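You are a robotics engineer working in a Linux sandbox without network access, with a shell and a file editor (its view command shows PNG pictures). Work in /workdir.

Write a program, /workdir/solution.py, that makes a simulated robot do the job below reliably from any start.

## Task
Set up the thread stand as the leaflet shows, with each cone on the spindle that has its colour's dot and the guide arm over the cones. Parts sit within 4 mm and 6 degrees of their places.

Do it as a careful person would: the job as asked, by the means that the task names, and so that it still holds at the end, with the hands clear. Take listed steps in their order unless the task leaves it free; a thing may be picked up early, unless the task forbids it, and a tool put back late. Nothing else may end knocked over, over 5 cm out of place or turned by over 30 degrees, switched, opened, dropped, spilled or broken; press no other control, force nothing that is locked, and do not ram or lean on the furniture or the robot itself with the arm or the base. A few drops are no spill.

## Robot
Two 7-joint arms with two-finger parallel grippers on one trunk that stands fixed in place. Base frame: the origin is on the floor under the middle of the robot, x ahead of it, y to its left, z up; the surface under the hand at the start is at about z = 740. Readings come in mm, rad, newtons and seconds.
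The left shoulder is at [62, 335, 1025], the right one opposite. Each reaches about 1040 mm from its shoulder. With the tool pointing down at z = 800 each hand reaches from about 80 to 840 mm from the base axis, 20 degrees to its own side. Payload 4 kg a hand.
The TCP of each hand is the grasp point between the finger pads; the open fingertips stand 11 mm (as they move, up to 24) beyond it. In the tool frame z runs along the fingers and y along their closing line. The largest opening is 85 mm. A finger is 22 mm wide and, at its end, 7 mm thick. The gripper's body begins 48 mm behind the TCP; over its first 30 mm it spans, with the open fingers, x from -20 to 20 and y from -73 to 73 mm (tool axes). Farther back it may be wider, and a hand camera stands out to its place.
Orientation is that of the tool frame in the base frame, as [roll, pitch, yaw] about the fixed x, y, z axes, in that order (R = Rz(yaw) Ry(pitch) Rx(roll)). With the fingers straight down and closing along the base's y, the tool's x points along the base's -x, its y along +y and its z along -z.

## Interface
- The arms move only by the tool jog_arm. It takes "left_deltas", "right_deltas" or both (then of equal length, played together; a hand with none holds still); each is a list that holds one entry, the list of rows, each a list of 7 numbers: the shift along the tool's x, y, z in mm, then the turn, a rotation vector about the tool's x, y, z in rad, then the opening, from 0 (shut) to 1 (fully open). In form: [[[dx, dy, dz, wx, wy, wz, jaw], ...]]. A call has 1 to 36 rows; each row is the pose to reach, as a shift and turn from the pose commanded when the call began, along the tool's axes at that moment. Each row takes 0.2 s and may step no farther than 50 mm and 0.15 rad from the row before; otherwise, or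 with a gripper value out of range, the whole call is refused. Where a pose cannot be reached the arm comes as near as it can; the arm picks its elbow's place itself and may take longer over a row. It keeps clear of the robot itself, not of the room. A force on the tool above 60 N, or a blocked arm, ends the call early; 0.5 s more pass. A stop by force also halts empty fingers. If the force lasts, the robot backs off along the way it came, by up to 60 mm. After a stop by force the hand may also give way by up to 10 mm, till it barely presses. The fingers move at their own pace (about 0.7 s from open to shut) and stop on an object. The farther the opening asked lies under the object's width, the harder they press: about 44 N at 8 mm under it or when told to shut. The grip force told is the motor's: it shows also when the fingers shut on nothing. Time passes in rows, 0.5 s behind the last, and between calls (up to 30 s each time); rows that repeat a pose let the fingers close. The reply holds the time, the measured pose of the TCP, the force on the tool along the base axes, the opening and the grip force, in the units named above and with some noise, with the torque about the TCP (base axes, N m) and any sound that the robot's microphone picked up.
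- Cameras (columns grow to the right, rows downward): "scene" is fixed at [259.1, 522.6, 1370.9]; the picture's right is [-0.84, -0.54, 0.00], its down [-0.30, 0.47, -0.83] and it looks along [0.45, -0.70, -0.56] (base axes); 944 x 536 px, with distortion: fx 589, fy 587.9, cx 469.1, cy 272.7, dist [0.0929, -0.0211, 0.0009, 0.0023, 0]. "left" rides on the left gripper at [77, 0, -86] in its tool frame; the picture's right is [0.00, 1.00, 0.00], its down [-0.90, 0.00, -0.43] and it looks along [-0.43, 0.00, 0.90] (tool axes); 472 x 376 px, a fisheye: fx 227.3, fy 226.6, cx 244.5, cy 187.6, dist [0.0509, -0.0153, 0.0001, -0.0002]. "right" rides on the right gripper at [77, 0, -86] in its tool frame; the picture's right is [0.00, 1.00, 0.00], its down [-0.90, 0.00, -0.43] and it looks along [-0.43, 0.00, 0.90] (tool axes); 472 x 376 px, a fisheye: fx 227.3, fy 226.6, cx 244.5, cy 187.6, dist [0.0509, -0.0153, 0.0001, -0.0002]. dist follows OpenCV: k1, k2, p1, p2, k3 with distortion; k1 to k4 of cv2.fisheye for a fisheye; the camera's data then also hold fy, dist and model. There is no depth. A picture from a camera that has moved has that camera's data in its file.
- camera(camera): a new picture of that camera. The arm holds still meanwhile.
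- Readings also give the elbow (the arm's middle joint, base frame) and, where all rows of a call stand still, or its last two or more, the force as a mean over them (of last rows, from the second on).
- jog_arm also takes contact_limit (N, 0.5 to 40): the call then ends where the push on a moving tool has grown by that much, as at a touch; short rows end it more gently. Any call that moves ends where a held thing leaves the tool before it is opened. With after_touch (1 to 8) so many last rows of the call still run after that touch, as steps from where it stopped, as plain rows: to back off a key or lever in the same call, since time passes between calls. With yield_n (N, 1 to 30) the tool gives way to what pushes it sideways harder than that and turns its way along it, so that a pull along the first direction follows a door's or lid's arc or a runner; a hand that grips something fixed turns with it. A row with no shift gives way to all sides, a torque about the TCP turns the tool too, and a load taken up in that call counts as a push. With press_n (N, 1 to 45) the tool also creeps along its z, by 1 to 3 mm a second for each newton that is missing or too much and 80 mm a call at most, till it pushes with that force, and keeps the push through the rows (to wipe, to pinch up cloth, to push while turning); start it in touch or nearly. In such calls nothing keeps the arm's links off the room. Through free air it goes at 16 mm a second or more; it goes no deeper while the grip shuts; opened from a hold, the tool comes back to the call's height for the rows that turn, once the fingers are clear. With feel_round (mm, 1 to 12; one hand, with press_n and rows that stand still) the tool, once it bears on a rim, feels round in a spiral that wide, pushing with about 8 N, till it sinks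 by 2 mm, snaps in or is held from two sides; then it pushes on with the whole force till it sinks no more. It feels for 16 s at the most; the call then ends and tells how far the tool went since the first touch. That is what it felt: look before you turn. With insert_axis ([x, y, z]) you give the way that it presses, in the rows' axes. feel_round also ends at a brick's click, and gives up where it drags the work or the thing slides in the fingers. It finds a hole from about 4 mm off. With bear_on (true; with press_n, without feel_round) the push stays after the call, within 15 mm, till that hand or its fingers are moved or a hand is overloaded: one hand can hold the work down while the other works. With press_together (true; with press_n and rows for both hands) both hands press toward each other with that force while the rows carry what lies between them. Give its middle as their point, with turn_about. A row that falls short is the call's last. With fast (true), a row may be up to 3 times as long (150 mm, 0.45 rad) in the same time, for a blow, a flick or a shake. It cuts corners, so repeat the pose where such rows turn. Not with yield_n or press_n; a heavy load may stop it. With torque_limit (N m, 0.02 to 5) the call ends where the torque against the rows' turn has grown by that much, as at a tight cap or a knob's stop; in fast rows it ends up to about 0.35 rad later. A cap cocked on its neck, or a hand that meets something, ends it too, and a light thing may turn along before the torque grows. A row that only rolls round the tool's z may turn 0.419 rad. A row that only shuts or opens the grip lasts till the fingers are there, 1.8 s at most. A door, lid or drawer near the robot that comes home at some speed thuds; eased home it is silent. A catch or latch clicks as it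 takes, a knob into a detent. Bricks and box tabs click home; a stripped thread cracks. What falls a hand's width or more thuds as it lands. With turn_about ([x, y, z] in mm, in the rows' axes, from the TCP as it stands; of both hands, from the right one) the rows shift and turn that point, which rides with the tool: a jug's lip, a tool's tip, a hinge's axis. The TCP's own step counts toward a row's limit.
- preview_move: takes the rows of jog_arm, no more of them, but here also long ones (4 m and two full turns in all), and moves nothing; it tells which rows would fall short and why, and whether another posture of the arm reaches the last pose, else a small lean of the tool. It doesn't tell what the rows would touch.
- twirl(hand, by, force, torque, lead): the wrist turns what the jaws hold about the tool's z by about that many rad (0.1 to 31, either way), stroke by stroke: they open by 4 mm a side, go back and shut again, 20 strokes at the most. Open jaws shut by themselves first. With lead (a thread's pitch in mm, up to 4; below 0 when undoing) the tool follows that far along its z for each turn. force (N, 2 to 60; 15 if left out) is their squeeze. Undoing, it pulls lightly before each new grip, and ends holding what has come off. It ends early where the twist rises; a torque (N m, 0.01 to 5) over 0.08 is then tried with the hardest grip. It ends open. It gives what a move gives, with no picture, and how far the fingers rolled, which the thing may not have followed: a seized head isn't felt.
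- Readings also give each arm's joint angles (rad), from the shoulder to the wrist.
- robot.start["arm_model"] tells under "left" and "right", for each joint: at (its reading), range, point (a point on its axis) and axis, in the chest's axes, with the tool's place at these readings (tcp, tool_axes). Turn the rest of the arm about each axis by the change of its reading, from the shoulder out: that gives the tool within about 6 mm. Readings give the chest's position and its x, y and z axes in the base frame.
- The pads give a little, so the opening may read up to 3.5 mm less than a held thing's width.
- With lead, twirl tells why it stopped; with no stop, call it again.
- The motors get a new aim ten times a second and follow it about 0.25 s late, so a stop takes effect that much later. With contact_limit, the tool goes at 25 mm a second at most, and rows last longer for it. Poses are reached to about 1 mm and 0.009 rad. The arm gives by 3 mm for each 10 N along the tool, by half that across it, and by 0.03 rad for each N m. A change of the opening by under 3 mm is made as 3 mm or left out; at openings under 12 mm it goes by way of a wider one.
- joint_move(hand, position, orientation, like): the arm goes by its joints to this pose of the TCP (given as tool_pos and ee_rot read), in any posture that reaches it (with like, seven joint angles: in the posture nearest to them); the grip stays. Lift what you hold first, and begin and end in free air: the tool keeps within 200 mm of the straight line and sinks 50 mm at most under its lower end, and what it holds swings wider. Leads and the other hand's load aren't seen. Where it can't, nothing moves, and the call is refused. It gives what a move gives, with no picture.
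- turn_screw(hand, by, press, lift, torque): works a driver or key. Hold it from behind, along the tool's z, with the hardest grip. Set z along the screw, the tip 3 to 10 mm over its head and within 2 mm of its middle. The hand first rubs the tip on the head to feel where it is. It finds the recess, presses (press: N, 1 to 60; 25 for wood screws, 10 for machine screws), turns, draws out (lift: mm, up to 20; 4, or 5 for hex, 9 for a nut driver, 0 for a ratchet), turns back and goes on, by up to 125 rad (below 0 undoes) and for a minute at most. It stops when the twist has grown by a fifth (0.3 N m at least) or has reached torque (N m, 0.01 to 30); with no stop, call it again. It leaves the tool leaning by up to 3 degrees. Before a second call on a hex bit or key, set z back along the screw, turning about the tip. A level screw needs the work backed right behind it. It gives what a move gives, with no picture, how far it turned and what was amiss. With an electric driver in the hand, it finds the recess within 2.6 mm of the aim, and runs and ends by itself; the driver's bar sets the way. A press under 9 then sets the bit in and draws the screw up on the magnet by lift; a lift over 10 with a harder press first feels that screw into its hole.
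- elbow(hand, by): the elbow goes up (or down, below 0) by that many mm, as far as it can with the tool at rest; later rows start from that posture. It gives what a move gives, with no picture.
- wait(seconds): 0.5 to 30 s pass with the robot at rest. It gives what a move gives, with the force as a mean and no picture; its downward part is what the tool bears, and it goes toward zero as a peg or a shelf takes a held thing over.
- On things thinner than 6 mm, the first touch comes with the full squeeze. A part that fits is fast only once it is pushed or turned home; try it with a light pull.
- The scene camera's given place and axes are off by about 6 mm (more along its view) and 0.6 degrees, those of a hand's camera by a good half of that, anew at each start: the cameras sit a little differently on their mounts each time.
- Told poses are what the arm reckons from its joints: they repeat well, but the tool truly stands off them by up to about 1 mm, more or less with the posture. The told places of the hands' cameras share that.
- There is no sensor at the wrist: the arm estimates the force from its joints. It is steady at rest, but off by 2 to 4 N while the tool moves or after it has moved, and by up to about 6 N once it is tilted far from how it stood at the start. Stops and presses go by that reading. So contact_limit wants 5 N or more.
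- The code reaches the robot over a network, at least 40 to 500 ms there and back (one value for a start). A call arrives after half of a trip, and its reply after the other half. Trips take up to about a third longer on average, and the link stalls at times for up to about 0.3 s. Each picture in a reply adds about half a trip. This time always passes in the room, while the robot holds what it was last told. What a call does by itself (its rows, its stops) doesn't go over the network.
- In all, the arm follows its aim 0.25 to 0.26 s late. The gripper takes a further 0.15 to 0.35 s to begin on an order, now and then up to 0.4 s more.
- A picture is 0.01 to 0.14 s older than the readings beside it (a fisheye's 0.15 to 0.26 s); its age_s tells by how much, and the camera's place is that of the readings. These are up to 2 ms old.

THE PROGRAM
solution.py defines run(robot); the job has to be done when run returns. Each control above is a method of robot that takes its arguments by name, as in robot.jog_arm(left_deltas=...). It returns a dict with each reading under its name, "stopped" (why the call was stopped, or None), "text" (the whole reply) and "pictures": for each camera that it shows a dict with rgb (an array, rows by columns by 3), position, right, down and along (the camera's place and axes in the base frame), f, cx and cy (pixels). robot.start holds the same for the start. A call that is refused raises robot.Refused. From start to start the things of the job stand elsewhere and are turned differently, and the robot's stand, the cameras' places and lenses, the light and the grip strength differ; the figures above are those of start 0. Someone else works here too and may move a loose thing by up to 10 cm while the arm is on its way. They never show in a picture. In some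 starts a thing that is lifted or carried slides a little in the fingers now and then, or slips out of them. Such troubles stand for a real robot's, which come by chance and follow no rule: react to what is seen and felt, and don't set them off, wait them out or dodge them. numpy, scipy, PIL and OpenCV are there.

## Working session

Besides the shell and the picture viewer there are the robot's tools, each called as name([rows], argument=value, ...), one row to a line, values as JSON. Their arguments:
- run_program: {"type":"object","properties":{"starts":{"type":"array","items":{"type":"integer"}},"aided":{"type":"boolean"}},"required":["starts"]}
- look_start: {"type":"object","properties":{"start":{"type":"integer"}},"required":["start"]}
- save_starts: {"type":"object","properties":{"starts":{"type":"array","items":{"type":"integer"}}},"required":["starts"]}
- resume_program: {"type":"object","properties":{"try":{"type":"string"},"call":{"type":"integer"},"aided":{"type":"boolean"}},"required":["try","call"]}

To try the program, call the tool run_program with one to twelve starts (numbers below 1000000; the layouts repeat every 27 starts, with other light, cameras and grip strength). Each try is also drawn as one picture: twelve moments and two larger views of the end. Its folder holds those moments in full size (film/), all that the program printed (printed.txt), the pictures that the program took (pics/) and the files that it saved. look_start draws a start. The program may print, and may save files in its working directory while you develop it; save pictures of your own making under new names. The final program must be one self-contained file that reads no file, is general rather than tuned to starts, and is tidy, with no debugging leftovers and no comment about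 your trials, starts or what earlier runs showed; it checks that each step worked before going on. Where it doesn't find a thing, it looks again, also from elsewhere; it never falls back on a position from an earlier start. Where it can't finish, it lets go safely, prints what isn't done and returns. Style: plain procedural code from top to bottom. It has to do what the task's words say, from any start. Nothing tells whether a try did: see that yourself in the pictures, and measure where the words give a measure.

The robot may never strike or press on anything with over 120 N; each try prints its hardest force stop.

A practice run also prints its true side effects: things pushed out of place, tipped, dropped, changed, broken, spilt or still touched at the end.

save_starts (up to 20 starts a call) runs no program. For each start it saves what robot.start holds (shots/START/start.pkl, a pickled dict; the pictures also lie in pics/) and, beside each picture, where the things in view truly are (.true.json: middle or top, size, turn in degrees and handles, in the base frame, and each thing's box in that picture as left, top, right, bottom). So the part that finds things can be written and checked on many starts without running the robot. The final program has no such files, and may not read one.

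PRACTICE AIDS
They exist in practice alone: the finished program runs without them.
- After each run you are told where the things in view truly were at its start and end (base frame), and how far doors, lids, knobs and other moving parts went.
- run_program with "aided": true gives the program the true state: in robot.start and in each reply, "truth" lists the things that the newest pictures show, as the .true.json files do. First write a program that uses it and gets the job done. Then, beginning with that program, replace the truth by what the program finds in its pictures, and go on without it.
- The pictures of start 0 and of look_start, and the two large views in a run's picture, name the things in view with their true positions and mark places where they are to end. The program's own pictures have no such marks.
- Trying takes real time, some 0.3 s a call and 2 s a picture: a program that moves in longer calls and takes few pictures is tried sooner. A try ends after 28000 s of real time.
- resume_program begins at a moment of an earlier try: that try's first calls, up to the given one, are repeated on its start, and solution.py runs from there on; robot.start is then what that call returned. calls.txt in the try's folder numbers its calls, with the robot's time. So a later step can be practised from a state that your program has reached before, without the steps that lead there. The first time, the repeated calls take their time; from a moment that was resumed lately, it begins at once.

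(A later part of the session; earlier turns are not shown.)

```bash
cd /workdir && cat p1_shapes.py p2_vision.py
```

```text
"""Sets up the thread stand: dishes, cone holders, cones, the mast, then the guide arm.

Lengths are in mm and angles in degrees. A thing is a dict with its kind, its origin p and its
axes R in the robot's base frame.
"""
import itertools

import cv2
import numpy as np
from scipy.spatial import ConvexHull
from scipy.spatial.transform import Rotation

# ---------------------------------------------------------------- shapes

TABLE = 740.0
UP = np.array([0.0, 0.0, 1.0])
HANDS = ("left", "right")
COLOURS = ("pink", "green", "yellow")
KIT = [("cone", colour, 1) for colour in COLOURS]
KIT += [("guide", "plain", 1), ("mast", "plain", 1), ("dish", "plain", 3), ("holder", "plain", 3)]

# The stand in its own frame: x along the row of spindles, y toward the socket, z from the table.
PLATE_TOP = 18.0
SPINDLE_X = (-85.33, 0.0, 85.33)
SPINDLE_Y = -14.0
SPINDLE_TOP = 88.0
DOT_Y = -53.2
SOCKET_Y = 48.0
SOCKET_TOP = 48.0
MAST_HALF = 100.0
BAR_Y = -62.0
DISH_HEIGHT = 11.0


def spin(axis, degrees):
    return Rotation.from_euler(axis, degrees, degrees=True).as_matrix()


def turned(vector):
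    return Rotation.from_rotvec(vector, degrees=True).as_matrix()


def turn_of(matrix):
    return Rotation.from_matrix(matrix).as_rotvec(degrees=True)


def angle_between(a, b):
    return float(np.degrees(np.arccos(np.clip(a @ b, -1.0, 1.0))))


def turn_onto(a, b):
    """The least turn that takes one direction onto another."""
    across = np.cross(a, b)
    return turned(across / (np.linalg.norm(across) + 1e-9) * angle_between(a, b))


def box(xs, ys, zs):
    return np.array([[x, y, z] for x in xs for y in ys for z in zs], float)


def lathe(profile, x=0.0, y=0.0, sides=32):
    """The corners of a round body from its (radius, height) pairs."""
    angles = np.linspace(0, 2 * np.pi, sides, endpoint=False)
    return np.array([[x + r * np.cos(a), y + r * np.sin(a), z] for r, z in profile for a in angles])


def planes_of(corners):
    return np.unique(ConvexHull(corners).equations.round(4), axis=0)


def hull_edges(corners, step, shade=0):
    """Points along the edges of a convex body, one row each.

    A row holds the point, the edge's direction, the outward direction, the normals of the two
    faces that meet there, and whether the picture gets lighter (1) or darker (-1) outward.
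    """
    hull = ConvexHull(corners)
    rows = []
    for face, neighbours in enumerate(hull.neighbors):
        for other in neighbours[neighbours > face]:
            first, second = hull.equations[face, :3], hull.equations[other, :3]
            if first @ second > 0.9999:
                continue
            a, b = corners[np.intersect1d(hull.simplices[face], hull.simplices[other])]
            length = np.linalg.norm(b - a)
            count = int(np.ceil(length / step))
            for share in (np.arange(count) + 0.5) / count:
                rows.append(np.r_[a + share * (b - a), (b - a) / length, first + second, first, second, shade])
    return np.array(rows)


def ring_mark(x, y, z, radius, shade, count=28):
    """A circle on a face that looks up z, in the rows of hull_edges."""
    rows = []
    for a in np.linspace(0, 2 * np.pi, count, endpoint=False):
        c, s = np.cos(a), np.sin(a)
        rows.append([x + radius * c, y + radius * s, z, -s, c, 0, c, s, 0, 0, 0, 1, 0, 0, 0, shade])
    return np.array(rows)


def polygon_mark(corners, z, shade, step=2.5):
    """A polygon, its corners counterclockwise, on a face that looks up z, in the rows of hull_edges."""
    rows = []
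    for a, b in zip(np.array(corners, float), np.roll(corners, -1, 0)):
        length = np.linalg.norm(b - a)
        count, (c, s) = int(np.ceil(length / step)), (b - a) / length
        for share in (np.arange(count) + 0.5) / count:
            rows.append([*(a + share * (b - a)), z, c, s, 0, s, -c, 0, 0, 0, 1, 0, 0, 0, shade])
    return np.array(rows)


def square(half, y=0.0):
    return [(-half, y - half), (half, y - half), (half, y + half), (-half, y + half)]


def make_shape(bodies, marks=(), outlined=None, step=2.5):
    """A shape of convex bodies; the first few (outlined) are those that stand out from the table."""
    edges = [hull_edges(body, step) for body in bodies[:outlined]]
    return {
        "bodies": bodies,
        "planes": [planes_of(body) for body in bodies],
        "outline": np.vstack(edges),
        "marks": np.vstack([np.zeros((0, 16)), *marks]),
        "skin": np.unique(np.vstack([hull_edges(body, 14.0)[:, :3] for body in bodies] + bodies).round(), axis=0),
        "radius": max(np.linalg.norm(body, axis=1).max() for body in bodies),
    }


def stand_shape():
    rim = [(3.0, 7.0), (2.1, 4.9), (0.0, 4.0), (3.0, 15.0), (2.1, 17.1), (0.0, PLATE_TOP)]
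    plate = np.vstack([lathe(rim, x, y, 8) for x in (-125, 125) for y in (-63, 63)])
    socket = box((-12.2, 12.2), (SOCKET_Y - 12.2, SOCKET_Y + 12.2), (PLATE_TOP, SOCKET_TOP))
    pins = [lathe([(3, PLATE_TOP), (3, SPINDLE_TOP - 6), (1, SPINDLE_TOP)], x, SPINDLE_Y, 12) for x in SPINDLE_X]
    marks = [ring_mark(x, DOT_Y, PLATE_TOP, 6.6, 1, count=40) for x in SPINDLE_X]
    marks += [polygon_mark(square(half, SOCKET_Y), SOCKET_TOP, shade) for half, shade in ((12.2, 0), (6.7, 1))]
    marks += [hull_edges(pin, 4.0, 1) for pin in pins]
    shape = make_shape([plate, socket] + pins, marks, outlined=1, step=4.0)
    shape["outline"] = shape["outline"][shape["outline"][:, 2] > 12]
    return shape


def guide_shape():
    near, far = BAR_Y + 8, BAR_Y - 8
    bar, stem, cap = box((-100, 100), (far, near), (0, 10)), box((-6, 6), (BAR_Y, 0), (0, 10)), box((-11, 11), (-11, 11), (0, 26))
    tee = [(-100, far), (100, far), (100, near), (6, near), (6, -11), (-6, -11), (-6, near), (-100, near)]
    eyelets = [ring_mark(x, BAR_Y, 10.2, 5.0, -1) for x in SPINDLE_X]
    return make_shape([bar, stem, cap], eyelets + [polygon_mark(tee, 10, 0, 4.0), polygon_mark(square(11), 26, 0, 1.5)])


SHAPES = {
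    "stand": stand_shape(),
    "dish": make_shape(
        [lathe([(29, 0), (29, DISH_HEIGHT)], sides=64)],
        [ring_mark(0, 0, DISH_HEIGHT, 26.6, 1, count=48), ring_mark(0, 0, 1, 3.5, 0, count=20)],
    ),
    "holder": make_shape([lathe([(17.1, 0), (12.4, 42)])], [ring_mark(0, 0, 42, 3.4, 1, count=40)]),
    "cone": make_shape(
        [lathe([(21, 5), (26.5, 10), (18.6, 96.5), (11.5, 101.5)]), lathe([(19, 0), (10.7, 110)], sides=16)],
        [ring_mark(0, 0, z, radius, shade) for z, radius, shade in ((110, 8.3, 1), (110, 10.7, 0), (101.5, 11.5, 0))],
        outlined=1,
    ),
    "mast": make_shape([box((-6, 6), (-6, 6), (-MAST_HALF, MAST_HALF))], step=2.0),
    "guide": guide_shape(),
}


def finger_tip(gap):
    """How far the fingertips stand beyond the TCP at an opening."""
    return float(np.interp(gap, [0, 12, 30, 45, 58, 72, 85], [24.3, 24.2, 23.3, 21.6, 19.2, 15.7, 11.2]))


def finger_bodies(gap):
    """The fingers, their links and the palm in the tool frame."""
    tip, half = finger_tip(gap), gap / 2
    bodies = [np.vstack([box((-14, 14), (-20, 20), (-49,)), box((-21, 21), (-42, 42), (-75, -95))])]
    for side in (-1, 1):
        pad = np.vstack([box((-11, 11), (half, half + 7.5), (tip,)), box((-11, 11), (half, half + 13), (tip - 6, tip - 40))])
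        outer = np.vstack([box((-14, 14), (half + 1, half + 33), (tip - 44, tip - 55)), box((-14, 14), (56, 72), (-93,))])
        inner = np.vstack([box((-19.5, 19.5), (half + 1, half + 14), (tip - 39, tip - 48)), box((-19.5, 19.5), (6, 20), (-84,))])
        bodies += [body * [1, side, 1] for body in (pad, outer, inner)]
    return bodies


WRIST_BODIES = [
    lathe([(30, -80), (41, -95), (47, -150), (52, -350)], sides=12),
    box((-59, -30), (-18, 18), (-82, -132)),
    box((64, 101), (-15, 15), (-81, -118)),
    box((35, 75), (-8, 8), (-100, -135)),
    box((35, 98), (-48, 48), (-135, -180)),
]
HAND_SHAPES = {}


def hand_shape(gap):
    key = int(round(gap))
    if key not in HAND_SHAPES:
        HAND_SHAPES[key] = make_shape(finger_bodies(key) + WRIST_BODIES, outlined=1, step=50.0)
    return HAND_SHAPES[key]


def make_thing(kind, p, R, tone="plain"):
    return {"kind": kind, "shape": SHAPES[kind], "p": np.array(p, float), "R": np.array(R, float), "tone": tone}


def to_world(thing, local):
    return thing["p"] + np.asarray(local, float) @ thing["R"].T


def to_local(thing, points):
    return (points - thing["p"]) @ thing["R"]


def skin_of(thing):
    return to_world(thing, thing["shape"]["skin"])


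def middle_of(thing):
    skin = thing["shape"]["skin"]
    return to_world(thing, (skin.min(0) + skin.max(0)) / 2)


def lowest_of(thing):
    return min(to_world(thing, body)[:, 2].min() for body in thing["shape"]["bodies"])


def highest_of(thing):
    return max(to_world(thing, body)[:, 2].max() for body in thing["shape"]["bodies"])


def distance_to(thing, points, horizon=60.0):
    """The least distance of some points from a thing; it errs on the short side."""
    local = to_local(thing, points)
    least = horizon
    for body, planes in zip(thing["shape"]["bodies"], thing["shape"]["planes"]):
        near = local[((local > body.min(0) - least) & (local < body.max(0) + least)).all(1)]
        if len(near):
            least = min(least, (near @ planes[:, :3].T + planes[:, 3]).max(1).min())
    return least


def hidden_by(thing, eye, points, margin):
    """Which points a thing, grown by a margin, hides from the eye."""
    start, ways = to_local(thing, eye), (points - eye) @ thing["R"]
    hidden = np.zeros(len(points), bool)
    for planes in thing["shape"]["planes"]:
        room = margin - planes[:, :3] @ start - planes[:, 3]
        rate = ways @ planes[:, :3].T + 1e-9
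        share = room / rate
        enter = np.where(rate < 0, share, 0.0).max(1)
        leave = np.where(rate > 0, share, 1.0).min(1)
        hidden |= np.maximum(enter, 0.0) < np.minimum(leave, 1.0)
    return hidden


# ---------------------------------------------------------------- pictures

# How each hand camera sits off its told place: a shift and a turn in the camera's axes.
MOUNTS = {hand: np.zeros(6) for hand in HANDS}
MOUNT_SLACK = np.array([4.0, 4.0, 5.0, 0.4, 0.4, 0.4])
VIEW_SLACK = np.array([0.5, 0.5, 0.5, 0.06, 0.06, 0.06])
SIDE_VIEW_SLACK = np.array([1.5, 1.5, 1.5, 0.25, 0.25, 0.25])
ON_TABLE = np.array([15.0, 15.0, 0.2, 0.02, 0.02, 10.0])
FIXED = np.full(6, 1e-3)
SEEN_ON_TABLE = np.array([6.0, 6.0, 0.7, 0.05, 0.05, 5.0])
SEEN_IN_HAND = np.array([3.0, 0.8, 3.0, 0.7, 3.0, 0.7])
SEEN_STAND = np.array([3.0, 3.0, 0.8, 0.08, 0.08, 1.0])
SEEN_ON_STAND = np.array([1.0, 1.0, 2.0, 0.8, 0.8, 2.0])
SEEN_IN_SOCKET = np.array([0.6, 0.6, 0.3, 0.7, 0.7, 0.7])


def ramp(values, low, high):
    return np.clip((values - low) / (high - low), 0, 1).astype(np.float32)


def tone_maps(image):
    """For each pixel, how much it looks like wood, like each thread colour, or colourless."""
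    logs = np.log(cv2.GaussianBlur(image, (0, 0), 0.6) + 10)
    red, blue = logs[..., 0] - logs[..., 1], logs[..., 2] - logs[..., 1]
    wood = (red > 0.25) & (red < 0.55) & (blue < -0.45) & (blue > -0.9)
    level = 115.0
    if wood.sum() > 3000:
        red = red - np.clip(np.median(red[wood]) - 0.39, -0.07, 0.07)
        blue = blue - np.clip(np.median(blue[wood]) + 0.63, -0.07, 0.07)
        level = float(np.median(image[..., 1][wood]))
    tinted = ramp(-red - 0.65 * blue - 0.1 * (image[..., 0] > 247), 0.14, 0.28)
    yellow = tinted * ramp(-blue + red, 0.6, 0.85)
    pink = ramp(red + blue, 0.22, 0.4)
    rest = (1 - tinted) * (1 - pink)
    warm = ramp(red - blue, 0.42, 0.66)
    return {
        "pink": pink,
        "green": tinted - yellow,
        "yellow": yellow,
        "wood": rest * warm * ramp(-red, -0.72, -0.6),
        "plain": rest * (1 - warm),
        "light": image[..., 1] / level,
        "red": red,
        "blue": blue,
    }


def aim_view(view, own=0.0):
    """Sets a view's place from its told place, its camera's mount and its own small error."""
    off = MOUNTS[view["hand"]] + own
    position, axes = view["told"]
    view["p"], view["R"] = position + axes @ off[:3], axes @ turned(off[3:])


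def make_view(picture, hand, tool, others=()):
    """A hand camera's picture with its lens, its colour maps and the mask of its free pixels."""
    axes = Rotation.from_matrix(np.column_stack([picture["right"], picture["down"], picture["along"]])).as_matrix()
    image = picture["rgb"].astype(np.float32)
    view = {
        "hand": hand,
        "image": image,
        "told": (np.array(picture["position"], float), axes),
        "focal": np.array([picture["f"], picture["fy"]]),
        "centre": np.array([picture["cx"], picture["cy"]]),
        "lens": np.array(picture["dist"], float),
        "maps": tone_maps(image),
        "others": list(others),
    }
    aim_view(view)
    free = (cv2.blur(image.max(2), (5, 5)) > 7).astype(np.uint8)
    free = cv2.erode(free, np.ones((7, 7), np.uint8), borderValue=0)
    fingers = np.zeros_like(free)
    for body in finger_bodies(tool["gap"]):
        points = np.vstack([body, (body[:, None] + body[None]).reshape(-1, 3) / 2])
        pixels = project(view, to_world(tool, points))
        cv2.fillConvexPoly(fingers, cv2.convexHull(pixels.round().astype(np.int32)), 1)
    spread = 5 if MOUNTS[hand].any() else 21
    view["free"] = (free > cv2.dilate(fingers, np.ones((spread, spread), np.uint8))).astype(np.float32)
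    return view


def project(view, points):
    local = (points - view["p"]) @ view["R"]
    across = np.hypot(local[..., 0], local[..., 1]) + 1e-9
    angle = np.arctan2(across, local[..., 2])
    k, square = view["lens"], np.minimum(angle, 1.4) ** 2
    bent = angle * (1 + square * (k[0] + square * (k[1] + square * (k[2] + square * k[3]))))
    return local[..., :2] * (bent / across)[..., None] * view["focal"] + view["centre"]


def pick(image, pixels, method=cv2.INTER_LINEAR):
    """An image's values at an array of pixels, 0 outside it."""
    if pixels.size == 0:
        return np.zeros(pixels.shape[:-1] + image.shape[2:], np.float32)
    grid = pixels.astype(np.float32).reshape(len(pixels), -1, 2)
    return cv2.remap(image, grid, None, method).reshape(pixels.shape[:-1] + image.shape[2:])


def in_sight(view, points, blockers, margin=2.0):
    seen = pick(view["free"], project(view, points)) > 0.9
    for blocker in list(blockers) + view["others"]:
        if seen.any():
            seen[seen] = ~hidden_by(blocker, view["p"], points[seen], margin)
    return seen


def edges_in_view(view, thing, which, blockers):
    """The points of a thing's outline or marks that a view shows, with their outward normals in it."""
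    rows = thing["shape"][which]
    toward = to_local(thing, view["p"]) - rows[:, :3]
    rows = rows[((toward * rows[:, 9:12]).sum(1) > 0) != ((toward * rows[:, 12:15]).sum(1) > 0)]
    points = to_world(thing, rows[:, :3])
    outward = rows[:, 6:9] @ thing["R"].T
    seen = in_sight(view, points, [b for b in blockers if b is not thing and b is not thing.get("was")])
    if which == "outline":
        behind = points + 0.6 * outward
        seen &= ~hidden_by(thing, view["p"], view["p"] + 2 * (behind - view["p"]), -0.1)
    elif len(thing["shape"]["bodies"]) > 1:
        seen &= ~hidden_by(thing, view["p"], points, -0.5)
    rows, points, outward = rows[seen], points[seen], outward[seen]
    pixels = project(view, points)
    along = project(view, points + 0.5 * rows[:, 3:6] @ thing["R"].T) - pixels
    normals = along[:, ::-1] * [1, -1] / (np.linalg.norm(along, axis=1, keepdims=True) + 1e-9)
    normals *= np.sign((normals * (project(view, points + 0.5 * outward) - pixels)).sum(1))[:, None]
    return rows, pixels, normals


def rim_depth(thing, view):
    """How many pixels inside its outline a thing shows its colour: thread has a sheen at its rim."""
    return 8.0 * view["focal"][0] / np.linalg.norm(thing["p"] - view["p"]) if thing["kind"] == "cone" else 1.5


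def match_edges(view, thing, which, blockers, reach):
    """Seeks each edge point along its normal. Returns the points, where they show, normals and weights."""
    rows, pixels, normals = edges_in_view(view, thing, which, blockers)
    steps = np.arange(-reach - 2, reach + 2.01, 0.5)
    line = pixels[:, None] + steps[:, None] * normals[:, None]
    aside = 0.7 * (normals[:, ::-1] * [1, -1])[:, None]
    colours = sum(pick(view["image"], line + side * aside, cv2.INTER_CUBIC) for side in (-1, 0, 1)) / 3
    change = colours[:, 2:] - colours[:, :-2]
    slope = np.linalg.norm(change, axis=2)
    inner = slope[:, 3:-3]
    strength = inner / (colours[:, 4:-4].mean(2) + 40)
    strength *= (inner >= slope[:, 2:-4]) & (inner >= slope[:, 4:-2]) & (pick(view["free"], line[:, 4:-4]) > 0.9)
    if which == "outline":
        tone = pick(view["maps"][thing["tone"]], line)
        on_wood = pick(view["maps"]["wood"], line[:, -6:]).max(1, keepdims=True)
        inside = pick(view["maps"][thing["tone"]], line[:, 4:-4] - rim_depth(thing, view) * normals[:, None])
        strength *= (0.15 + np.maximum(tone[:, :-8], inside)) * (1.15 - tone[:, 8:] * (0.3 + 0.6 * on_wood))
    else:
        darkest = colours.min(2)
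        strength *= (darkest[:, 5:-3] - darkest[:, 3:-5]) * rows[:, 15:] >= 0
    ranked = np.sqrt(strength) * np.exp(-0.5 * (steps[4:-4] / reach) ** 2)
    best, every = ranked.argmax(1), np.arange(len(rows))
    before, peak, after = (slope[every, best + k] for k in (2, 3, 4))
    offsets = steps[best + 4] + 0.25 * (after - before) / np.maximum(2 * peak - before - after, 1e-3)
    weights = ramp(strength[every, best], 0.03, 0.15)
    return rows[:, :3], pixels + np.clip(offsets, -reach, reach)[:, None] * normals, normals, weights


def refine(things, views, blockers=(), reaches=(5, 3, 2, 1.5), calibrate=False):
    """Fits the poses of things, and the small errors of the views, to the edges in the pictures.

    A thing's slack tells how far it may shift and turn, along the axes and about the origin of its
    pivot. Afterwards it tells how many of its edge points are shown, and what share of them fit.
    """
    starts = [(t["p"].copy(), t["R"].copy(), t.get("pivot") or {"p": t["p"].copy(), "R": np.eye(3)}) for t in things]
    slack = [t.get("slack", ON_TABLE) for t in things] + [v.get("slack", VIEW_SLACK) for v in views]
    slack = np.concatenate(slack + [MOUNT_SLACK if calibrate else FIXED] * 2)
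    state = np.zeros(len(slack))
    blocks = state.reshape(-1, 6)
    blockers = [b for b in blockers if not any(b is t or b is t.get("was") for t in things)] + list(things)

    def settle():
        for thing, (p, R, pivot), block in zip(things, starts, blocks):
            turn = turned(pivot["R"] @ block[3:])
            thing["p"], thing["R"] = pivot["p"] + pivot["R"] @ block[:3] + turn @ (p - pivot["p"]), turn @ R
        for view, block in zip(views, blocks[len(things):]):
            aim_view(view, block + blocks[HANDS.index(view["hand"]) - 2])

    settle()
    for reach in reaches:
        matches = []
        for i, thing in enumerate(things):
            for j, view in enumerate(views):
                found = [match_edges(view, thing, which, blockers, reach) for which in ("outline", "marks")]
                matches.append((i, j, *(np.concatenate(column) for column in zip(*found))))
        for _ in range(4):
            matrix, vector = np.diag(slack ** -2.0), -state / slack ** 2
            tally = np.zeros((len(things), 2))
            for i, j, local, targets, normals, weights in matches:
                view, pivot = views[j], starts[i][2]
                points = to_world(things[i], local)
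                pixels = project(view, points)
                errors = ((targets - pixels) * normals).sum(1)
                pull = np.stack([((project(view, points + 0.1 * e) - pixels) * normals).sum(1) * 10 for e in np.eye(3)], 1)
                of_thing = np.hstack([pull @ pivot["R"], np.radians(np.cross(points - pivot["p"], pull)) @ pivot["R"]])
                of_view = -np.hstack([pull @ view["R"], np.radians(np.cross(points - view["p"], pull)) @ view["R"]])
                rates = np.hstack([of_thing, of_view, of_view])
                firsts = (6 * i, 6 * (len(things) + j), len(state) - 12 + 6 * HANDS.index(view["hand"]))
                index = np.concatenate([np.arange(first, first + 6) for first in firsts])
                trust = weights / (1 + (errors / (0.3 * reach)) ** 2)
                matrix[np.ix_(index, index)] += rates.T @ (rates * trust[:, None])
                vector[index] += rates.T @ (errors * trust)
                tally[i] += ((np.abs(errors) < 0.9) & (weights > 0.2)).sum(), len(errors)
            state += np.linalg.solve(matrix, vector)
            settle()
    for thing, (good, count) in zip(things, tally):
        thing.update(fit=good / max(count, 1), shown=int(count))
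    if calibrate:
        for hand, block in zip(HANDS, blocks[-2:]):
            MOUNTS[hand] = MOUNTS[hand] + block


def best_fit(things, views, blockers):
    """Copies of some things that are fitted to the views, from farther off if the near fit is poor."""
    best, most = None, -1.0
    for reaches in ((3, 2, 1.5), (7, 4, 2.5, 1.5), (14, 9, 5, 3, 2, 1.5)):
        trials = [dict(thing, was=thing.get("was", thing)) for thing in things]
        refine(trials, views, blockers, reaches)
        merit = np.mean([trial["fit"] for trial in trials])
        if merit > most + 0.02:
            best, most = trials, merit
        if most > 0.88:
            break
    return best


# ---------------------------------------------------------------- finding things on the table

CELL = 2.5
MAP_X = np.arange(230.0, 1100.0, CELL)
MAP_Y = np.arange(-780.0, 680.0, CELL)

# How each kind can rest: its tilt, the height of its origin, of its middle, and the yaws to try.
RESTS = {
    "stand": [(np.eye(3), 0.0, PLATE_TOP, range(0, 180, 4))],
    "dish": [(np.eye(3), 0.0, 7.0, [0])],
    "holder": [(np.eye(3), 0.0, 21.0, [0]), (spin("y", 96.4), 16.5, 15.0, range(0, 360, 20))],
    "cone": [(np.eye(3), 0.0, 50.0, [0]), (spin("y", 95.2), 27.3, 22.0, range(0, 360, 10))],
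    "mast": [(spin("y", 90), 6.0, 8.0, range(0, 180, 3))],
    "guide": [(np.eye(3), 0.0, 7.0, range(0, 360, 4))],
}


def top_map(views, tone, height, xs=MAP_X, ys=MAP_Y):
    """The mean of a colour map over the views on a level plane, and which cells any view shows."""
    points = np.stack([*np.meshgrid(xs, ys, indexing="ij"), np.full((len(xs), len(ys)), TABLE + height)], -1)
    total, weights, most = (np.zeros(points.shape[:2], np.float32) for _ in range(3))
    for view in views:
        pixels, way = project(view, points), points - view["p"]
        steep = -way[..., 2] / np.linalg.norm(way, axis=2)
        weight = pick(view["free"], pixels) * (steep > 0.4) * (steep ** 3).astype(np.float32)
        values = pick(view["maps"][tone], pixels)
        total += weight * values
        weights += weight
        most = np.maximum(most, values * (weight > 0.02))
    return total / (weights + 1e-4), weights > 0.02, most


def footprint(shape, R, size):
    """The cells that a shape covers from above, with its origin in the middle."""
    cover = np.zeros((2 * size + 1, 2 * size + 1), np.uint8)
    for body in shape["bodies"]:
        corners = ((body @ R.T)[:, 1::-1] / CELL + size) * 16
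        cv2.fillConvexPoly(cover, cv2.convexHull(corners.round().astype(np.int32)), 1, shift=4)
    return cover


def likely_places(kind, tone, views, rest, count, near=None, radius=0.0):
    """Poses at which the kind's footprint matches the colour map best."""
    tilt, height, middle, yaws = rest
    shape, xs, ys = SHAPES[kind], MAP_X, MAP_Y
    if near is not None:
        xs, ys = (axis[np.abs(axis - c) < radius + shape["radius"] + 20] for axis, c in zip((xs, ys), near))
    if min(len(xs), len(ys)) < 4:
        return []
    values, seen, _ = top_map(views, tone, middle, xs, ys)
    values = np.where(seen, values, 0.4).astype(np.float32)
    size = int(shape["radius"] / CELL) + 8
    best, best_yaw = np.full(values.shape, -1.0), np.zeros(values.shape)
    for yaw in yaws:
        cover = footprint(shape, spin("z", yaw) @ tilt, size)
        core = cv2.erode(cover, np.ones((2, 2), np.uint8))
        rim = cv2.dilate(cover, np.ones((11, 11), np.uint8)) - cv2.dilate(cover, np.ones((3, 3), np.uint8))
        score = cv2.filter2D(values, -1, (core / core.sum() - rim / rim.sum()).astype(np.float32))
        best_yaw[score > best] = yaw
        best = np.maximum(best, score)
    if near is not None:
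        best[np.hypot(xs[:, None] - near[0], ys[None] - near[1]) > radius] = -1
    places = []
    while len(places) < count and best.max() > 0.25:
        i, j = np.unravel_index(best.argmax(), best.shape)
        places.append(make_thing(kind, [xs[i], ys[j], TABLE + height], spin("z", best_yaw[i, j]) @ tilt, tone))
        best[np.hypot(xs[:, None] - xs[i], ys[None] - ys[j]) < 30] = -1
    return places


def outline_score(thing, views, blockers=()):
    """The share of a thing's visible outline that has its colour inside and wood outside."""
    scores = []
    for view in views:
        _, pixels, normals = edges_in_view(view, thing, "outline", blockers)
        depth = rim_depth(thing, view)
        inside = np.maximum(*(pick(view["maps"][thing["tone"]], pixels - k * depth * normals) for k in (1, 1.7)))
        outside = pick(view["maps"]["wood"], pixels + 2.0 * normals)
        scores.append(inside * outside)
    scores = np.concatenate(scores)
    return float(scores.sum() / (len(scores) + 8))


def tone_at(views, tone, points, blockers=()):
    """The median of a colour map at some points over the views that show them; nan if none does."""
    values = [pick(v["maps"][tone], project(v, points[in_sight(v, points, blockers)])) for v in views]
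    values = np.concatenate(values)
    return float(np.median(values)) if len(values) else np.nan


def dot_tones(stand, views, blockers=()):
    """For each spindle, how much its dot shows of each thread colour."""
    hues = np.array([[0.85, 0.5], [-0.95, -0.3], [0.3, -0.95]])
    spots = [to_world(stand, lathe([(2.5, PLATE_TOP)], x, DOT_Y, 6)) for x in SPINDLE_X]
    seen = [[tone_at(views, "red", spot, blockers) - 0.03, tone_at(views, "blue", spot, blockers) + 0.08] for spot in spots]
    return np.nan_to_num(seen) @ hues.T


# Points well inside each kind, and the brightness of the colourless kinds against the wood's.
CORES = {
    "dish": lathe([(15, 6)], sides=8),
    "holder": lathe([(7, 38), (6, 21)], sides=6),
    "cone": lathe([(8, 30), (8, 55), (8, 80)], sides=4),
    "mast": box((0,), (0,), range(-90, 91, 20)),
    "guide": box((-60, -40, -20, 0, 20, 40, 60), (BAR_Y,), (4,)),
}
BRIGHTNESS = {"dish": (0.45, 1.9), "holder": (1.0, 9.0), "mast": (0.65, 9.0), "guide": (0.0, 0.85)}


def core_of(thing):
    """Points that show a thing's own colour; the mast's sides mirror the table, so they lie high."""
    return to_world(thing, CORES[thing["kind"]]) + UP * {"mast": 5.5, "guide": 3.0}.get(thing["kind"], 0.0)


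def has_its_looks(thing, views, blockers):
    """Whether the inside of a thing's outline has its colour and its brightness."""
    tone, light = (tone_at(views, name, core_of(thing), blockers) for name in (thing["tone"], "light"))
    low, high = BRIGHTNESS.get(thing["kind"], (0.0, 9.0))
    return tone > 0.5 and low < light < high


def vanished(thing, view, blockers):
    """Whether a view shows bare wood where a thing should be."""
    core = core_of(thing)
    seen = in_sight(view, core, [blocker for blocker in blockers if blocker is not thing], 5.0)
    return (pick(view["maps"]["wood"], project(view, core[seen])) > 0.6).sum() > 0.55 * len(core)


def find(kind, tone, views, blockers=(), count=1, near=None, radius=0.0):
    """The best matches for a kind of thing resting on the table, the best first."""
    found = []
    for rest in RESTS[kind]:
        for thing in likely_places(kind, tone, views, rest, count + 3, near, radius):
            if kind == "stand":
                other = dict(thing, R=thing["R"] @ spin("z", 180))
                thing = max((thing, other), key=lambda t: dot_tones(t, views).max(1).sum())
            refine([thing], views, blockers, reaches=(8, 5, 3, 2))
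            thing["score"] = outline_score(thing, views, blockers)
            low, high = BRIGHTNESS.get(kind, (None, None))
            if low is not None and not low < tone_at(views, "light", core_of(thing), blockers) < high:
                continue
            if thing["score"] > 0.55 and thing["fit"] > 0.5:
                found.append(thing)
    chosen = []
    for thing in sorted(found, key=lambda t: -t["score"] - t["fit"]):
        skin = skin_of(thing)
        if all(distance_to(other, skin) > -2 and np.linalg.norm(other["p"] - thing["p"]) > 20 for other in chosen + list(blockers)):
            chosen.append(thing)
    return chosen[:count]
```

```bash
cd /workdir && cat mkstate.py dbg_resume.py dbg.py; ls runs; sed -n 140,160p runs/015_start67/calls.txt
```

```text
# mkstate.py RUN nplaced : world state for a resumed test
exec(open('/workdir/rp.py').read())
import re
run,n=sys.argv[1],int(sys.argv[2]); cached(run)
det=[l for l in open(f'runs/{run}/detail.txt') if re.match(r'(dish|holder|cone|mast|guide) \[',l)]
for kind in ORDER[:n]:
    seat=free_seats(kind)[0]
    if len(sys.argv)>3 and kind=='cone': seat=[s for s in free_seats(kind) if s['tone']==sys.argv[3].split(',')[sum(t['kind']=='cone' for t in WORLD['placed'])]][0]
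    taken=[np.array(l.split('[')[1].split(']')[0].split(),float) for l in det if l.startswith(kind)]
    c=[t for t in WORLD['loose'] if (t['kind'],t['tone'])==(kind,seat['tone'])]
    lose(min(c,key=lambda t:min(np.linalg.norm(t['p']-q) for q in taken))); WORLD['placed'].append(seat)
lose([t for t in WORLD['loose'] if t['kind']==ORDER[n]][0])
pickle.dump(({k:v for k,v in WORLD.items() if k not in('spy','reply')},MOUNTS),open('/workdir/state.pkl','wb'))
print([(t['kind'],t['p']) for t in WORLD['loose']],missed_parts())
_wake=wake_up
def wake_up(robot):
    st=dict(robot.start); old,_=pickle.load(open('/workdir/runs/%s/log.pkl'%RESUMED,'rb'))
    for k in ('pictures','arm_model'): st[k]=old[k]
    robot.start=st
    _wake(robot)
    W,M=pickle.load(open('/workdir/state.pkl','rb')); WORLD.update(W); MOUNTS.update(M)
    for t in things_about(): t['shape']=SHAPES[t['kind']]
    for h in HANDS: ARMS[h]['heading']=pose_for(h,ARMS[h]['p'],ARMS[h]['R'])['heading']; ARMS[h]['opening']=measured(h)['gap']


# ---- development wrapper
import pickle, time, traceback
_run = run
DBG = open('detail.txt', 'w', buffering=1)
class _Spy:
    def __init__(self, robot):
        self.robot, self.start, self.Refused, self.log = robot, robot.start, robot.Refused, []
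    def __getattr__(self, name):
        def call(**kw):
            t0 = time.time()
            try: r = getattr(self.robot, name)(**kw)
            except self.Refused as e:
                self.log.append((name, kw, 'REFUSED '+str(e))); print('REFUSED', name, e); raise
            self.log.append((name, kw, dict(r, wall=(t0, time.time()))))
            if name != 'preview_move' and r.get('stopped'): print('  [%d] stop:' % (len(self.log)-1), r['stopped'].split(': ',1)[-1][:40], file=DBG)
            if name == 'preview_move' and 'every row' not in r['text']: print('  [%d] preview:' % (len(self.log)-1), r['text'][:110], file=DBG)
            if 'heard' in r['text']: print('  [%d]' % (len(self.log)-1), [l for l in r['text'].split('\n') if 'heard' in l])
            return r
        return call
def run(robot):
    np.set_printoptions(precision=2, suppress=True, linewidth=200)
    spy = _Spy(robot); WORLD['spy'] = spy
    try: _run(spy)
    finally: pickle.dump((dict(robot.start), spy.log), open('log.pkl', 'wb'))
    
002_start1
004_start0
005_start0
006_start0
006_start11
006_start17
006_start19
006_start2
006_start20
006_start22
006_start23
006_start25
006_start26
006_start4
006_start8
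007_start4
008_start4
009_start19
009_start2
009_start4
010_start0
010_start1
010_start10
010_start2
010_start3
010_start5
010_start6
010_start7
010_start8
010_start9
011_start3
011_start6
011_start8
011_start9
012_start38
012_start39
012_start40
012_start41
012_start42
012_start43
012_start44
012_start45
012_start46
012_start47
012_start48
012_start49
013_start47
014_start50
014_start51
014_start52
014_start53
014_start54
014_start55
014_start56
014_start58
014_start60
014_start62
015_start64
015_start65
015_start66
015_start67
015_start68
015_start69
015_start70
015_start71
015_start72
015_start73
140 346.6 s jog_arm
141 347.1 s camera
142 350.2 s jog_arm
143 350.7 s camera
144 352.8 s jog_arm
145 355.0 s jog_arm
146 357.4 s jog_arm
147 357.9 s camera
148 358.8 s preview_move
149 361.5 s jog_arm
150 363.6 s jog_arm
151 366.9 s jog_arm
152 367.3 s preview_move
153 370.3 s jog_arm
154 370.8 s camera
155 371.6 s preview_move
156 375.8 s jog_arm
157 376.2 s camera
158 377.1 s preview_move
159 381.2 s jog_arm
160 381.9 s camera
```

```bash
cd /workdir && cat p3_motion.py
```

```text
# ---------------------------------------------------------------- the arms

UPPER_ARM, FOREARM, WRIST_TO_TCP = 421.0, 314.0, 309.5
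LONGEST_REACH, MOST_BEND = 724.0, 111.0
CAMERA_AT = np.array([77.0, 0.0, -86.0])
BOWS = (0.0, 80.0, 160.0)
SIDE = {"left": 1.0, "right": -1.0}
PARKS = {hand: np.array([450.0, 450.0 * SIDE[hand], 1030.0]) for hand in HANDS}

# Per hand: the commanded pose with its unwound heading and opening, the shoulder, the load.
ARMS = {}
# The newest readings, the things on the table and the height map of everything else.
WORLD = {}


class Trouble(Exception):
    """A step did not go as planned."""


def other_hand(hand):
    return "right" if hand == "left" else "left"


def wrapped(degrees):
    return (degrees + 180.0) % 360.0 - 180.0


def tool_axes(heading, lean):
    """The tool pointing down with its camera toward a heading, and leaning that way."""
    return spin("z", heading) @ spin("y", -lean) @ np.diag([1.0, -1.0, -1.0])


def heading_of(R):
    return float(np.degrees(np.arctan2(R[0, 1], -R[1, 1])))


def bearing(hand, p):
    way = p - ARMS[hand]["shoulder"]
    return float(np.degrees(np.arctan2(way[1], way[0])))


def pose_for(hand, p, R):
    """A pose with its heading unwound to the turn that the wrist can make there."""
    ahead = bearing(hand, p)
    return {"p": np.array(p, float), "R": R, "heading": ahead + wrapped(heading_of(R) - ahead)}


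def shifted(pose, way):
    return {"p": pose["p"] + way, "R": pose["R"], "heading": pose["heading"]}


def measured(hand):
    """The hand as the newest readings tell it."""
    reply = WORLD["reply"]
    R = Rotation.from_euler("xyz", reply[hand + "_ee_rot"]).as_matrix()
    heading, gap = ARMS[hand]["heading"], reply[hand + "_finger_gap"]
    return {
        "p": np.array(reply[hand + "_tool_pos"], float),
        "R": R,
        "heading": heading + wrapped(heading_of(R) - heading),
        "gap": gap,
        "shape": hand_shape(gap),
    }


def wake_up(robot):
    WORLD.update(reply=robot.start, loose=[], placed=[], unsure=[], failed=[], stand=None, heights=None, lost_at=None, in_doubt=False)
    WORLD["scene camera"] = np.array(robot.start["pictures"]["scene"]["position"])
    for hand in HANDS:
        shoulder = np.add(robot.start["chest position"], robot.start["arm_model"][hand]["point"][0]) * [1, 1, 0]
        shoulder[2] = robot.start["chest position"][2]
        heading = -180.0 * SIDE[hand] * np.sign(robot.start[hand + "_joint angles"][6])
        ARMS[hand] = {"heading": heading, "opening": 85.0, "shoulder": shoulder, "load": None}
        adopt_pose(hand)


def adopt_pose(hand):
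    now = measured(hand)
    ARMS[hand].update(p=now["p"], R=now["R"], heading=now["heading"])


def rows_for(hand, poses, opening):
    """The rows of jog_arm that lead through some poses."""
    arm, rows, last = ARMS[hand], [], np.zeros(3)
    for pose in poses:
        turn = Rotation.from_matrix(arm["R"].T @ pose["R"]).as_rotvec()
        size = np.linalg.norm(turn)
        if size > 1e-6:
            turn = min((turn, turn * (1 - 2 * np.pi / size)), key=lambda t: np.linalg.norm(t - last))
        rows.append([float(x) for x in (*(arm["R"].T @ (pose["p"] - arm["p"])), *turn, np.clip(opening / 85.0, 0, 1))])
        last = turn
    return rows


def follow(robot, hand, poses, opening=None, rest=1, **options):
    """Moves a hand through closely spaced poses. Returns why it was stopped, or None."""
    arm = ARMS[hand]
    if opening is not None:
        arm["opening"] = opening
    poses = list(poses) + [poses[-1]] * rest
    while poses:
        count = 1
        while count < min(36, len(poses)) and np.linalg.norm(turn_of(arm["R"].T @ poses[count]["R"])) < 120:
            count += 1
        batch, goal, poses = poses[:count], poses[count - 1], poses[count:]
        reply = WORLD["reply"] = robot.jog_arm(**{hand + "_deltas": [rows_for(hand, batch, arm["opening"])]}, **options)
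        arm.update(p=goal["p"], R=goal["R"], heading=goal["heading"])
        off = np.linalg.norm(measured(hand)["p"] - goal["p"])
        if reply["stopped"] or "out of reach" in reply["text"] or off > 18.0:
            adopt_pose(hand)
            if "on the row's line" in reply["text"]:
                arm["R"] = min(batch, key=lambda pose: np.linalg.norm(pose["p"] - arm["p"]))["R"]
            return reply["stopped"] or "the arm fell short"
        if off > 2.5 and not poses and "contact_limit" not in options:
            arm["p"] = measured(hand)["p"]
    return None


def sweep(a, b, step=42.0, turn=6.5, ease=True):
    """Closely spaced poses from a to b, turning about the vertical by the change of heading."""
    yaw = b["heading"] - a["heading"]
    rest = turn_of(a["R"].T @ spin("z", -yaw) @ b["R"])
    span = max(np.linalg.norm(b["p"] - a["p"]) / step, (abs(yaw) + 0.6 * np.linalg.norm(rest)) / turn, np.linalg.norm(rest) / turn)
    count = int(np.ceil(span * (1.25 if ease else 1.0) + (1.0 if ease and span > 0.1 else 1e-6)))
    shares = np.arange(1, count + 1) / count
    if ease:
        shares = 0.6 * shares + 0.2 * (1 - np.cos(np.pi * shares))
    return [
        {
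            "p": a["p"] + s * (b["p"] - a["p"]),
            "R": spin("z", s * yaw) @ a["R"] @ turned(s * rest),
            "heading": a["heading"] + s * yaw,
        }
        for s in shares
    ]


def nudge(robot, hand, way, opening=None, rest=1, step=42.0, **options):
    """A straight move by so many mm in the base frame."""
    arm = ARMS[hand]
    return follow(robot, hand, sweep(arm, shifted(arm, way), step, ease=not options), opening, rest, **options)


def settle_at(robot, hand, pose, point):
    """Corrects the commanded pose till a point of the tool frame is where a nearby pose has it."""
    arm = ARMS[hand]
    for attempt in range(4):
        now = measured(hand)
        way, turn = to_world(pose, point) - to_world(now, point), pose["R"] @ now["R"].T
        if np.linalg.norm(turn_of(turn)) < (0.7 if attempt else 0.3):
            turn = np.eye(3)
            if np.linalg.norm(way[:2]) < 0.4 and abs(way[2]) < 1.5:
                return
        R = turn @ arm["R"]
        goal = {"p": to_world(arm, point) + way - R @ point, "R": R, "heading": arm["heading"] + wrapped(heading_of(R) - arm["heading"])}
        insist(follow(robot, hand, sweep(arm, goal, 15.0, 3.0), rest=2))


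def insist(stopped):
    if stopped:
        raise Trouble(stopped)


def set_opening(robot, hand, opening):
    return follow(robot, hand, [shifted(ARMS[hand], 0.0)], opening, rest=2)


def arm_at(hand, p, R):
    """For a tool pose: the way from shoulder to wrist, the forearm with the elbow up, and the elbow's axis."""
    way = p - WRIST_TO_TCP * R[:, 2] - ARMS[hand]["shoulder"]
    length, level = np.linalg.norm(way), np.hypot(way[0], way[1])
    slope = np.arctan2(way[2], level) - np.arccos(np.clip((length ** 2 + FOREARM ** 2 - UPPER_ARM ** 2) / (2 * length * FOREARM), -1, 1))
    c, s = way[:2] / level
    return way, np.array([c * np.cos(slope), s * np.cos(slope), np.sin(slope)]), np.array([-s, c, 0.0])


def strain(hand, p, R):
    """How awkward a pose is for the arm with its elbow up: 0 is easy, inf is out of reach."""
    way, forearm, lateral = arm_at(hand, p, R)
    length, bend = np.linalg.norm(way), angle_between(forearm, R[:, 2])
    if not 270 < length < LONGEST_REACH or bend > MOST_BEND:
        return np.inf
    roll = abs(np.degrees(np.arctan2(R[:, 2] @ lateral, R[:, 2] @ np.cross(lateral, forearm))))
    twist = abs(np.degrees(np.arctan2(forearm @ R[:, 1], forearm @ R[:, 0])))
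    swing = abs(wrapped(heading_of(R) - bearing(hand, p)))
    headroom = np.linalg.norm(ARMS[hand]["shoulder"] + way - FOREARM * forearm - WORLD["scene camera"])
    aside = np.linalg.norm(np.array([p, p - WRIST_TO_TCP * R[:, 2]])[:, :2] - PARKS[other_hand(hand)][:2], axis=1).min()
    if swing > 168 or headroom < 100 or aside < 210:
        return np.inf
    excess = [(length - 690) / 25, (330 - length) / 30, (32 - bend) / 14, (bend - 95) / 12, (roll - 70) / 45]
    excess += [(twist - 130) / 20, (swing - 130) / 25, (200 - headroom) / 40, (300 - aside) / 50]
    return float((np.maximum(excess, 0) ** 2).sum() + (swing / 200) ** 2 + ((length - 520) / 350) ** 2)


def arm_line(hand, pose):
    """Points along the middle of an arm, from its shoulder to its fingers."""
    way, forearm, _ = arm_at(hand, pose["p"], pose["R"])
    shoulder = ARMS[hand]["shoulder"]
    joints = [shoulder, shoulder + way - FOREARM * forearm, shoulder + way, pose["p"] - 30.0 * pose["R"][:, 2]]
    return np.vstack([np.linspace(a, b, 8) for a, b in zip(joints, joints[1:])])


def arm_gap(hand, pose):
    """How near the middle lines of the two arms come when one hand has a pose."""
    other = other_hand(hand)
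    return float(np.linalg.norm(arm_line(hand, pose)[:, None] - arm_line(other, ARMS[other]), axis=2).min())


def within_reach(hand, pose, least=0.0):
    """The pose, drawn toward the shoulder by so much, and farther if the arm is too short for it."""
    inward = np.cross(UP, arm_at(hand, pose["p"], pose["R"])[2])
    for back in least + np.arange(0.0, 160.0, 4.0):
        way, forearm, _ = arm_at(hand, pose["p"] + back * inward, pose["R"])
        if np.linalg.norm(way) < LONGEST_REACH + 2 and angle_between(forearm, pose["R"][:, 2]) < MOST_BEND + 1:
            break
    return shifted(pose, back * inward)


def carried(pose, load):
    """The held thing as it stands when the tool has a pose."""
    return dict(load["thing"], p=to_world(pose, load["p"]), R=pose["R"] @ load["R"], was=load["thing"])


def hold_of(pose, thing):
    """A thing's pose in the frame of the tool."""
    return {"thing": thing.get("was", thing), "p": to_local(pose, thing["p"]), "R": pose["R"].T @ thing["R"]}


def tool_for(hand, load, p, R):
    """The tool pose that gives a held thing a pose."""
    axes = R @ load["R"].T
    return pose_for(hand, p - axes @ load["p"], axes)


def things_about():
    stand = WORLD["stand"]
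    return WORLD["loose"] + WORLD["placed"] + ([stand] if stand else [])


def all_parts():
    return WORLD["loose"] + WORLD["placed"] + [arm["load"]["thing"] for arm in ARMS.values() if arm["load"]]


def hand_and_load(hand):
    now, load = measured(hand), ARMS[hand]["load"]
    return [now] + ([carried(now, load)] if load else [])


def obstacles_for(hand):
    return things_about() + WORLD["unsure"] + hand_and_load(other_hand(hand))


def gap_to(body, things, horizon=30.0):
    """The least distance of a hand or thing from some things."""
    skin, least = skin_of(body), horizon
    low, high = skin.min(0) - horizon, skin.max(0) + horizon
    for thing in things:
        points = skin_of(thing)
        if least > 0 and (points.max(0) > low).all() and (points.min(0) < high).all():
            least = distance_to(body, points, distance_to(thing, skin, least))
    return least


def height_under(points):
    """How high the things that are no part of the job may stand under some points."""
    i = np.clip((points[:, 0] - MAP_X[0]) / CELL, 0, len(MAP_X) - 1).astype(int)
    j = np.clip((points[:, 1] - MAP_Y[0]) / CELL, 0, len(MAP_Y) - 1).astype(int)
    return WORLD["heights"][i, j]


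def clearance(body, obstacles, horizon=30.0):
    """The least distance of a hand or thing from some things and from what the height map holds."""
    if WORLD["heights"] is not None:
        skin = skin_of(body)
        heights = height_under(skin)
        horizon = min(horizon, np.where(heights > 0, skin[:, 2] - TABLE - heights + 10, horizon).min())
    return gap_to(body, obstacles, horizon)


def bodies_at(pose, opening, load):
    return [dict(pose, shape=hand_shape(opening))] + ([carried(pose, load)] if load else [])


def room_at(pose, opening, load, obstacles):
    """The clearance of a hand and its load at a pose, the table included."""
    bodies = bodies_at(pose, opening, load)
    return min(min(skin_of(body)[:, 2].min() - TABLE, clearance(body, obstacles)) for body in bodies)


def keeps_apart(hand, poses, opening, load):
    """Whether a row of poses keeps a hand and its arm off the other arm, or at least takes them no nearer."""
    other, spare = hand_and_load(other_hand(hand)), []
    for pose in poses:
        gap = arm_gap(hand, pose)
        touch = min(gap_to(body, other) for body in bodies_at(pose, opening, load)) if gap < 330 else 30.0
        spare.append(min(gap - 150.0, touch - 25.0))
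    return min(spare) >= min(spare[0] - 3.0, 0.0)


def bowed(hand, poses, bow):
    """Poses within reach, drawn toward the shoulder by up to so much in the middle of their row."""
    return [within_reach(hand, pose, bow * np.sin(np.pi * (k + 1) / len(poses))) for k, pose in enumerate(poses)]


def joined(poses):
    """The poses after the first, with more between them where a step is too long for a row."""
    return [pose for a, b in zip(poses, poses[1:]) for pose in sweep(a, b, 47.0, 8.0, False)]


def route(hand, start, goal, opening, load, obstacles, margin=20.0, bow=0.0):
    """Poses that lead up, across and down to a goal, at the lowest height that is clear. None if none is.

    An empty hand crosses above the height of a cone, in case one has been moved into its way.
    """
    for rise in (0, 20, 40, 60, 85, 110, 140, 180, 230, 290):
        height = max(start["p"][2], goal["p"][2], TABLE if load else TABLE + 155.0) + rise
        first, last = (shifted(end, UP * (height - end["p"][2])) for end in (start, goal))
        checks = [within_reach(hand, first)] + bowed(hand, sweep(first, last, 22.0, 10.0, False), bow)
        if any(room_at(pose, opening, load, obstacles) < margin for pose in checks):
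            continue
        up, down = (sweep(a, b) if abs(a["p"][2] - b["p"][2]) > 0.5 else [] for a, b in ((start, first), (last, goal)))
        for pose, drawn in zip(up + down, bowed(hand, up + down, 0.0)):
            if (drawn["p"] != pose["p"]).any() and room_at(drawn, opening, load, obstacles) < 4.0:
                return None
        path = joined([start] + bowed(hand, up, 0.0) + bowed(hand, sweep(first, last), bow) + bowed(hand, down, 0.0) + [goal])
        return path if keeps_apart(hand, [start] + path, opening, load) else None
    return None


def feasible(robot, hand, poses):
    """Whether the arm, from its present posture, can follow a path."""
    keep = np.unique(np.linspace(0, len(poses) - 1, min(len(poses), 36)).round().astype(int))
    try:
        reply = robot.preview_move(**{hand + "_deltas": [rows_for(hand, [poses[k] for k in keep], ARMS[hand]["opening"])]})
    except robot.Refused:
        return False
    return "would fall short" not in reply["text"] or "would fall short: none" in reply["text"]


def travel(robot, hand, goal, opening=None, margin=20.0):
    """Takes a hand, with what it holds, to a pose by a way that is clear and within reach.

    Where there is none, a hand in free air first backs off along its fingers.
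    """
    arm, obstacles = ARMS[hand], obstacles_for(hand)
    width = measured(hand)["gap"] if opening is None else opening
    for back, bow in itertools.product((0.0, 60.0, 120.0), BOWS):
        lead = sweep(arm, shifted(arm, -back * arm["R"][:, 2])) if back else []
        if any(room_at(pose, width, arm["load"], obstacles) < 15.0 for pose in lead):
            break
        path = route(hand, ([arm] + lead)[-1], goal, width, arm["load"], obstacles, margin, bow)
        if path and keeps_apart(hand, [arm] + lead, width, arm["load"]) and feasible(robot, hand, lead + path):
            return insist(follow(robot, hand, lead + path, opening))
    raise Trouble(f"no clear way for the {hand} hand")


def photograph(robot, hand):
    picture = robot.camera(camera=hand)["pictures"][hand]
    return make_view(picture, hand, measured(hand), hand_and_load(other_hand(hand))[:1])


def park_pose(hand):
    return pose_for(hand, PARKS[hand], tool_axes(0, 0))


def park(robot, hand):
    """Takes a hand out of the way and gives its arm an easy posture. Returns whether it had to move."""
    arm, goal = ARMS[hand], park_pose(hand)
    away = np.linalg.norm(arm["p"] - goal["p"]) > 15 or np.linalg.norm(turn_of(arm["R"] @ goal["R"].T)) > 3
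    if away:
        try:
            travel(robot, hand, goal, 85.0)
        except Trouble:
            if arm["p"][2] < TABLE + 280.0:
                raise
    joints = WORLD["reply"][hand + "_joint angles"]
    if joints[5] < 0.3 or abs(joints[2]) > 0.7 or abs(joints[4]) > 1.0 or np.linalg.norm(arm["p"] - goal["p"]) > 15:
        angles = Rotation.from_matrix(goal["R"]).as_euler("xyz")
        easy = [-0.18, 0.25, 0.0, 1.65, 0.0, 1.25, -0.18]
        WORLD["reply"] = robot.joint_move(hand=hand, position=goal["p"].tolist(), orientation=angles.tolist(), like=easy)
        arm["heading"] = goal["heading"]
        adopt_pose(hand)
    return away


def make_room(robot, hand):
    """Parks the other hand, after this one if it is in the way."""
    try:
        park(robot, other_hand(hand))
    except Trouble:
        if ARMS[hand]["load"] is None:
            park(robot, hand)
        park(robot, other_hand(hand))
```

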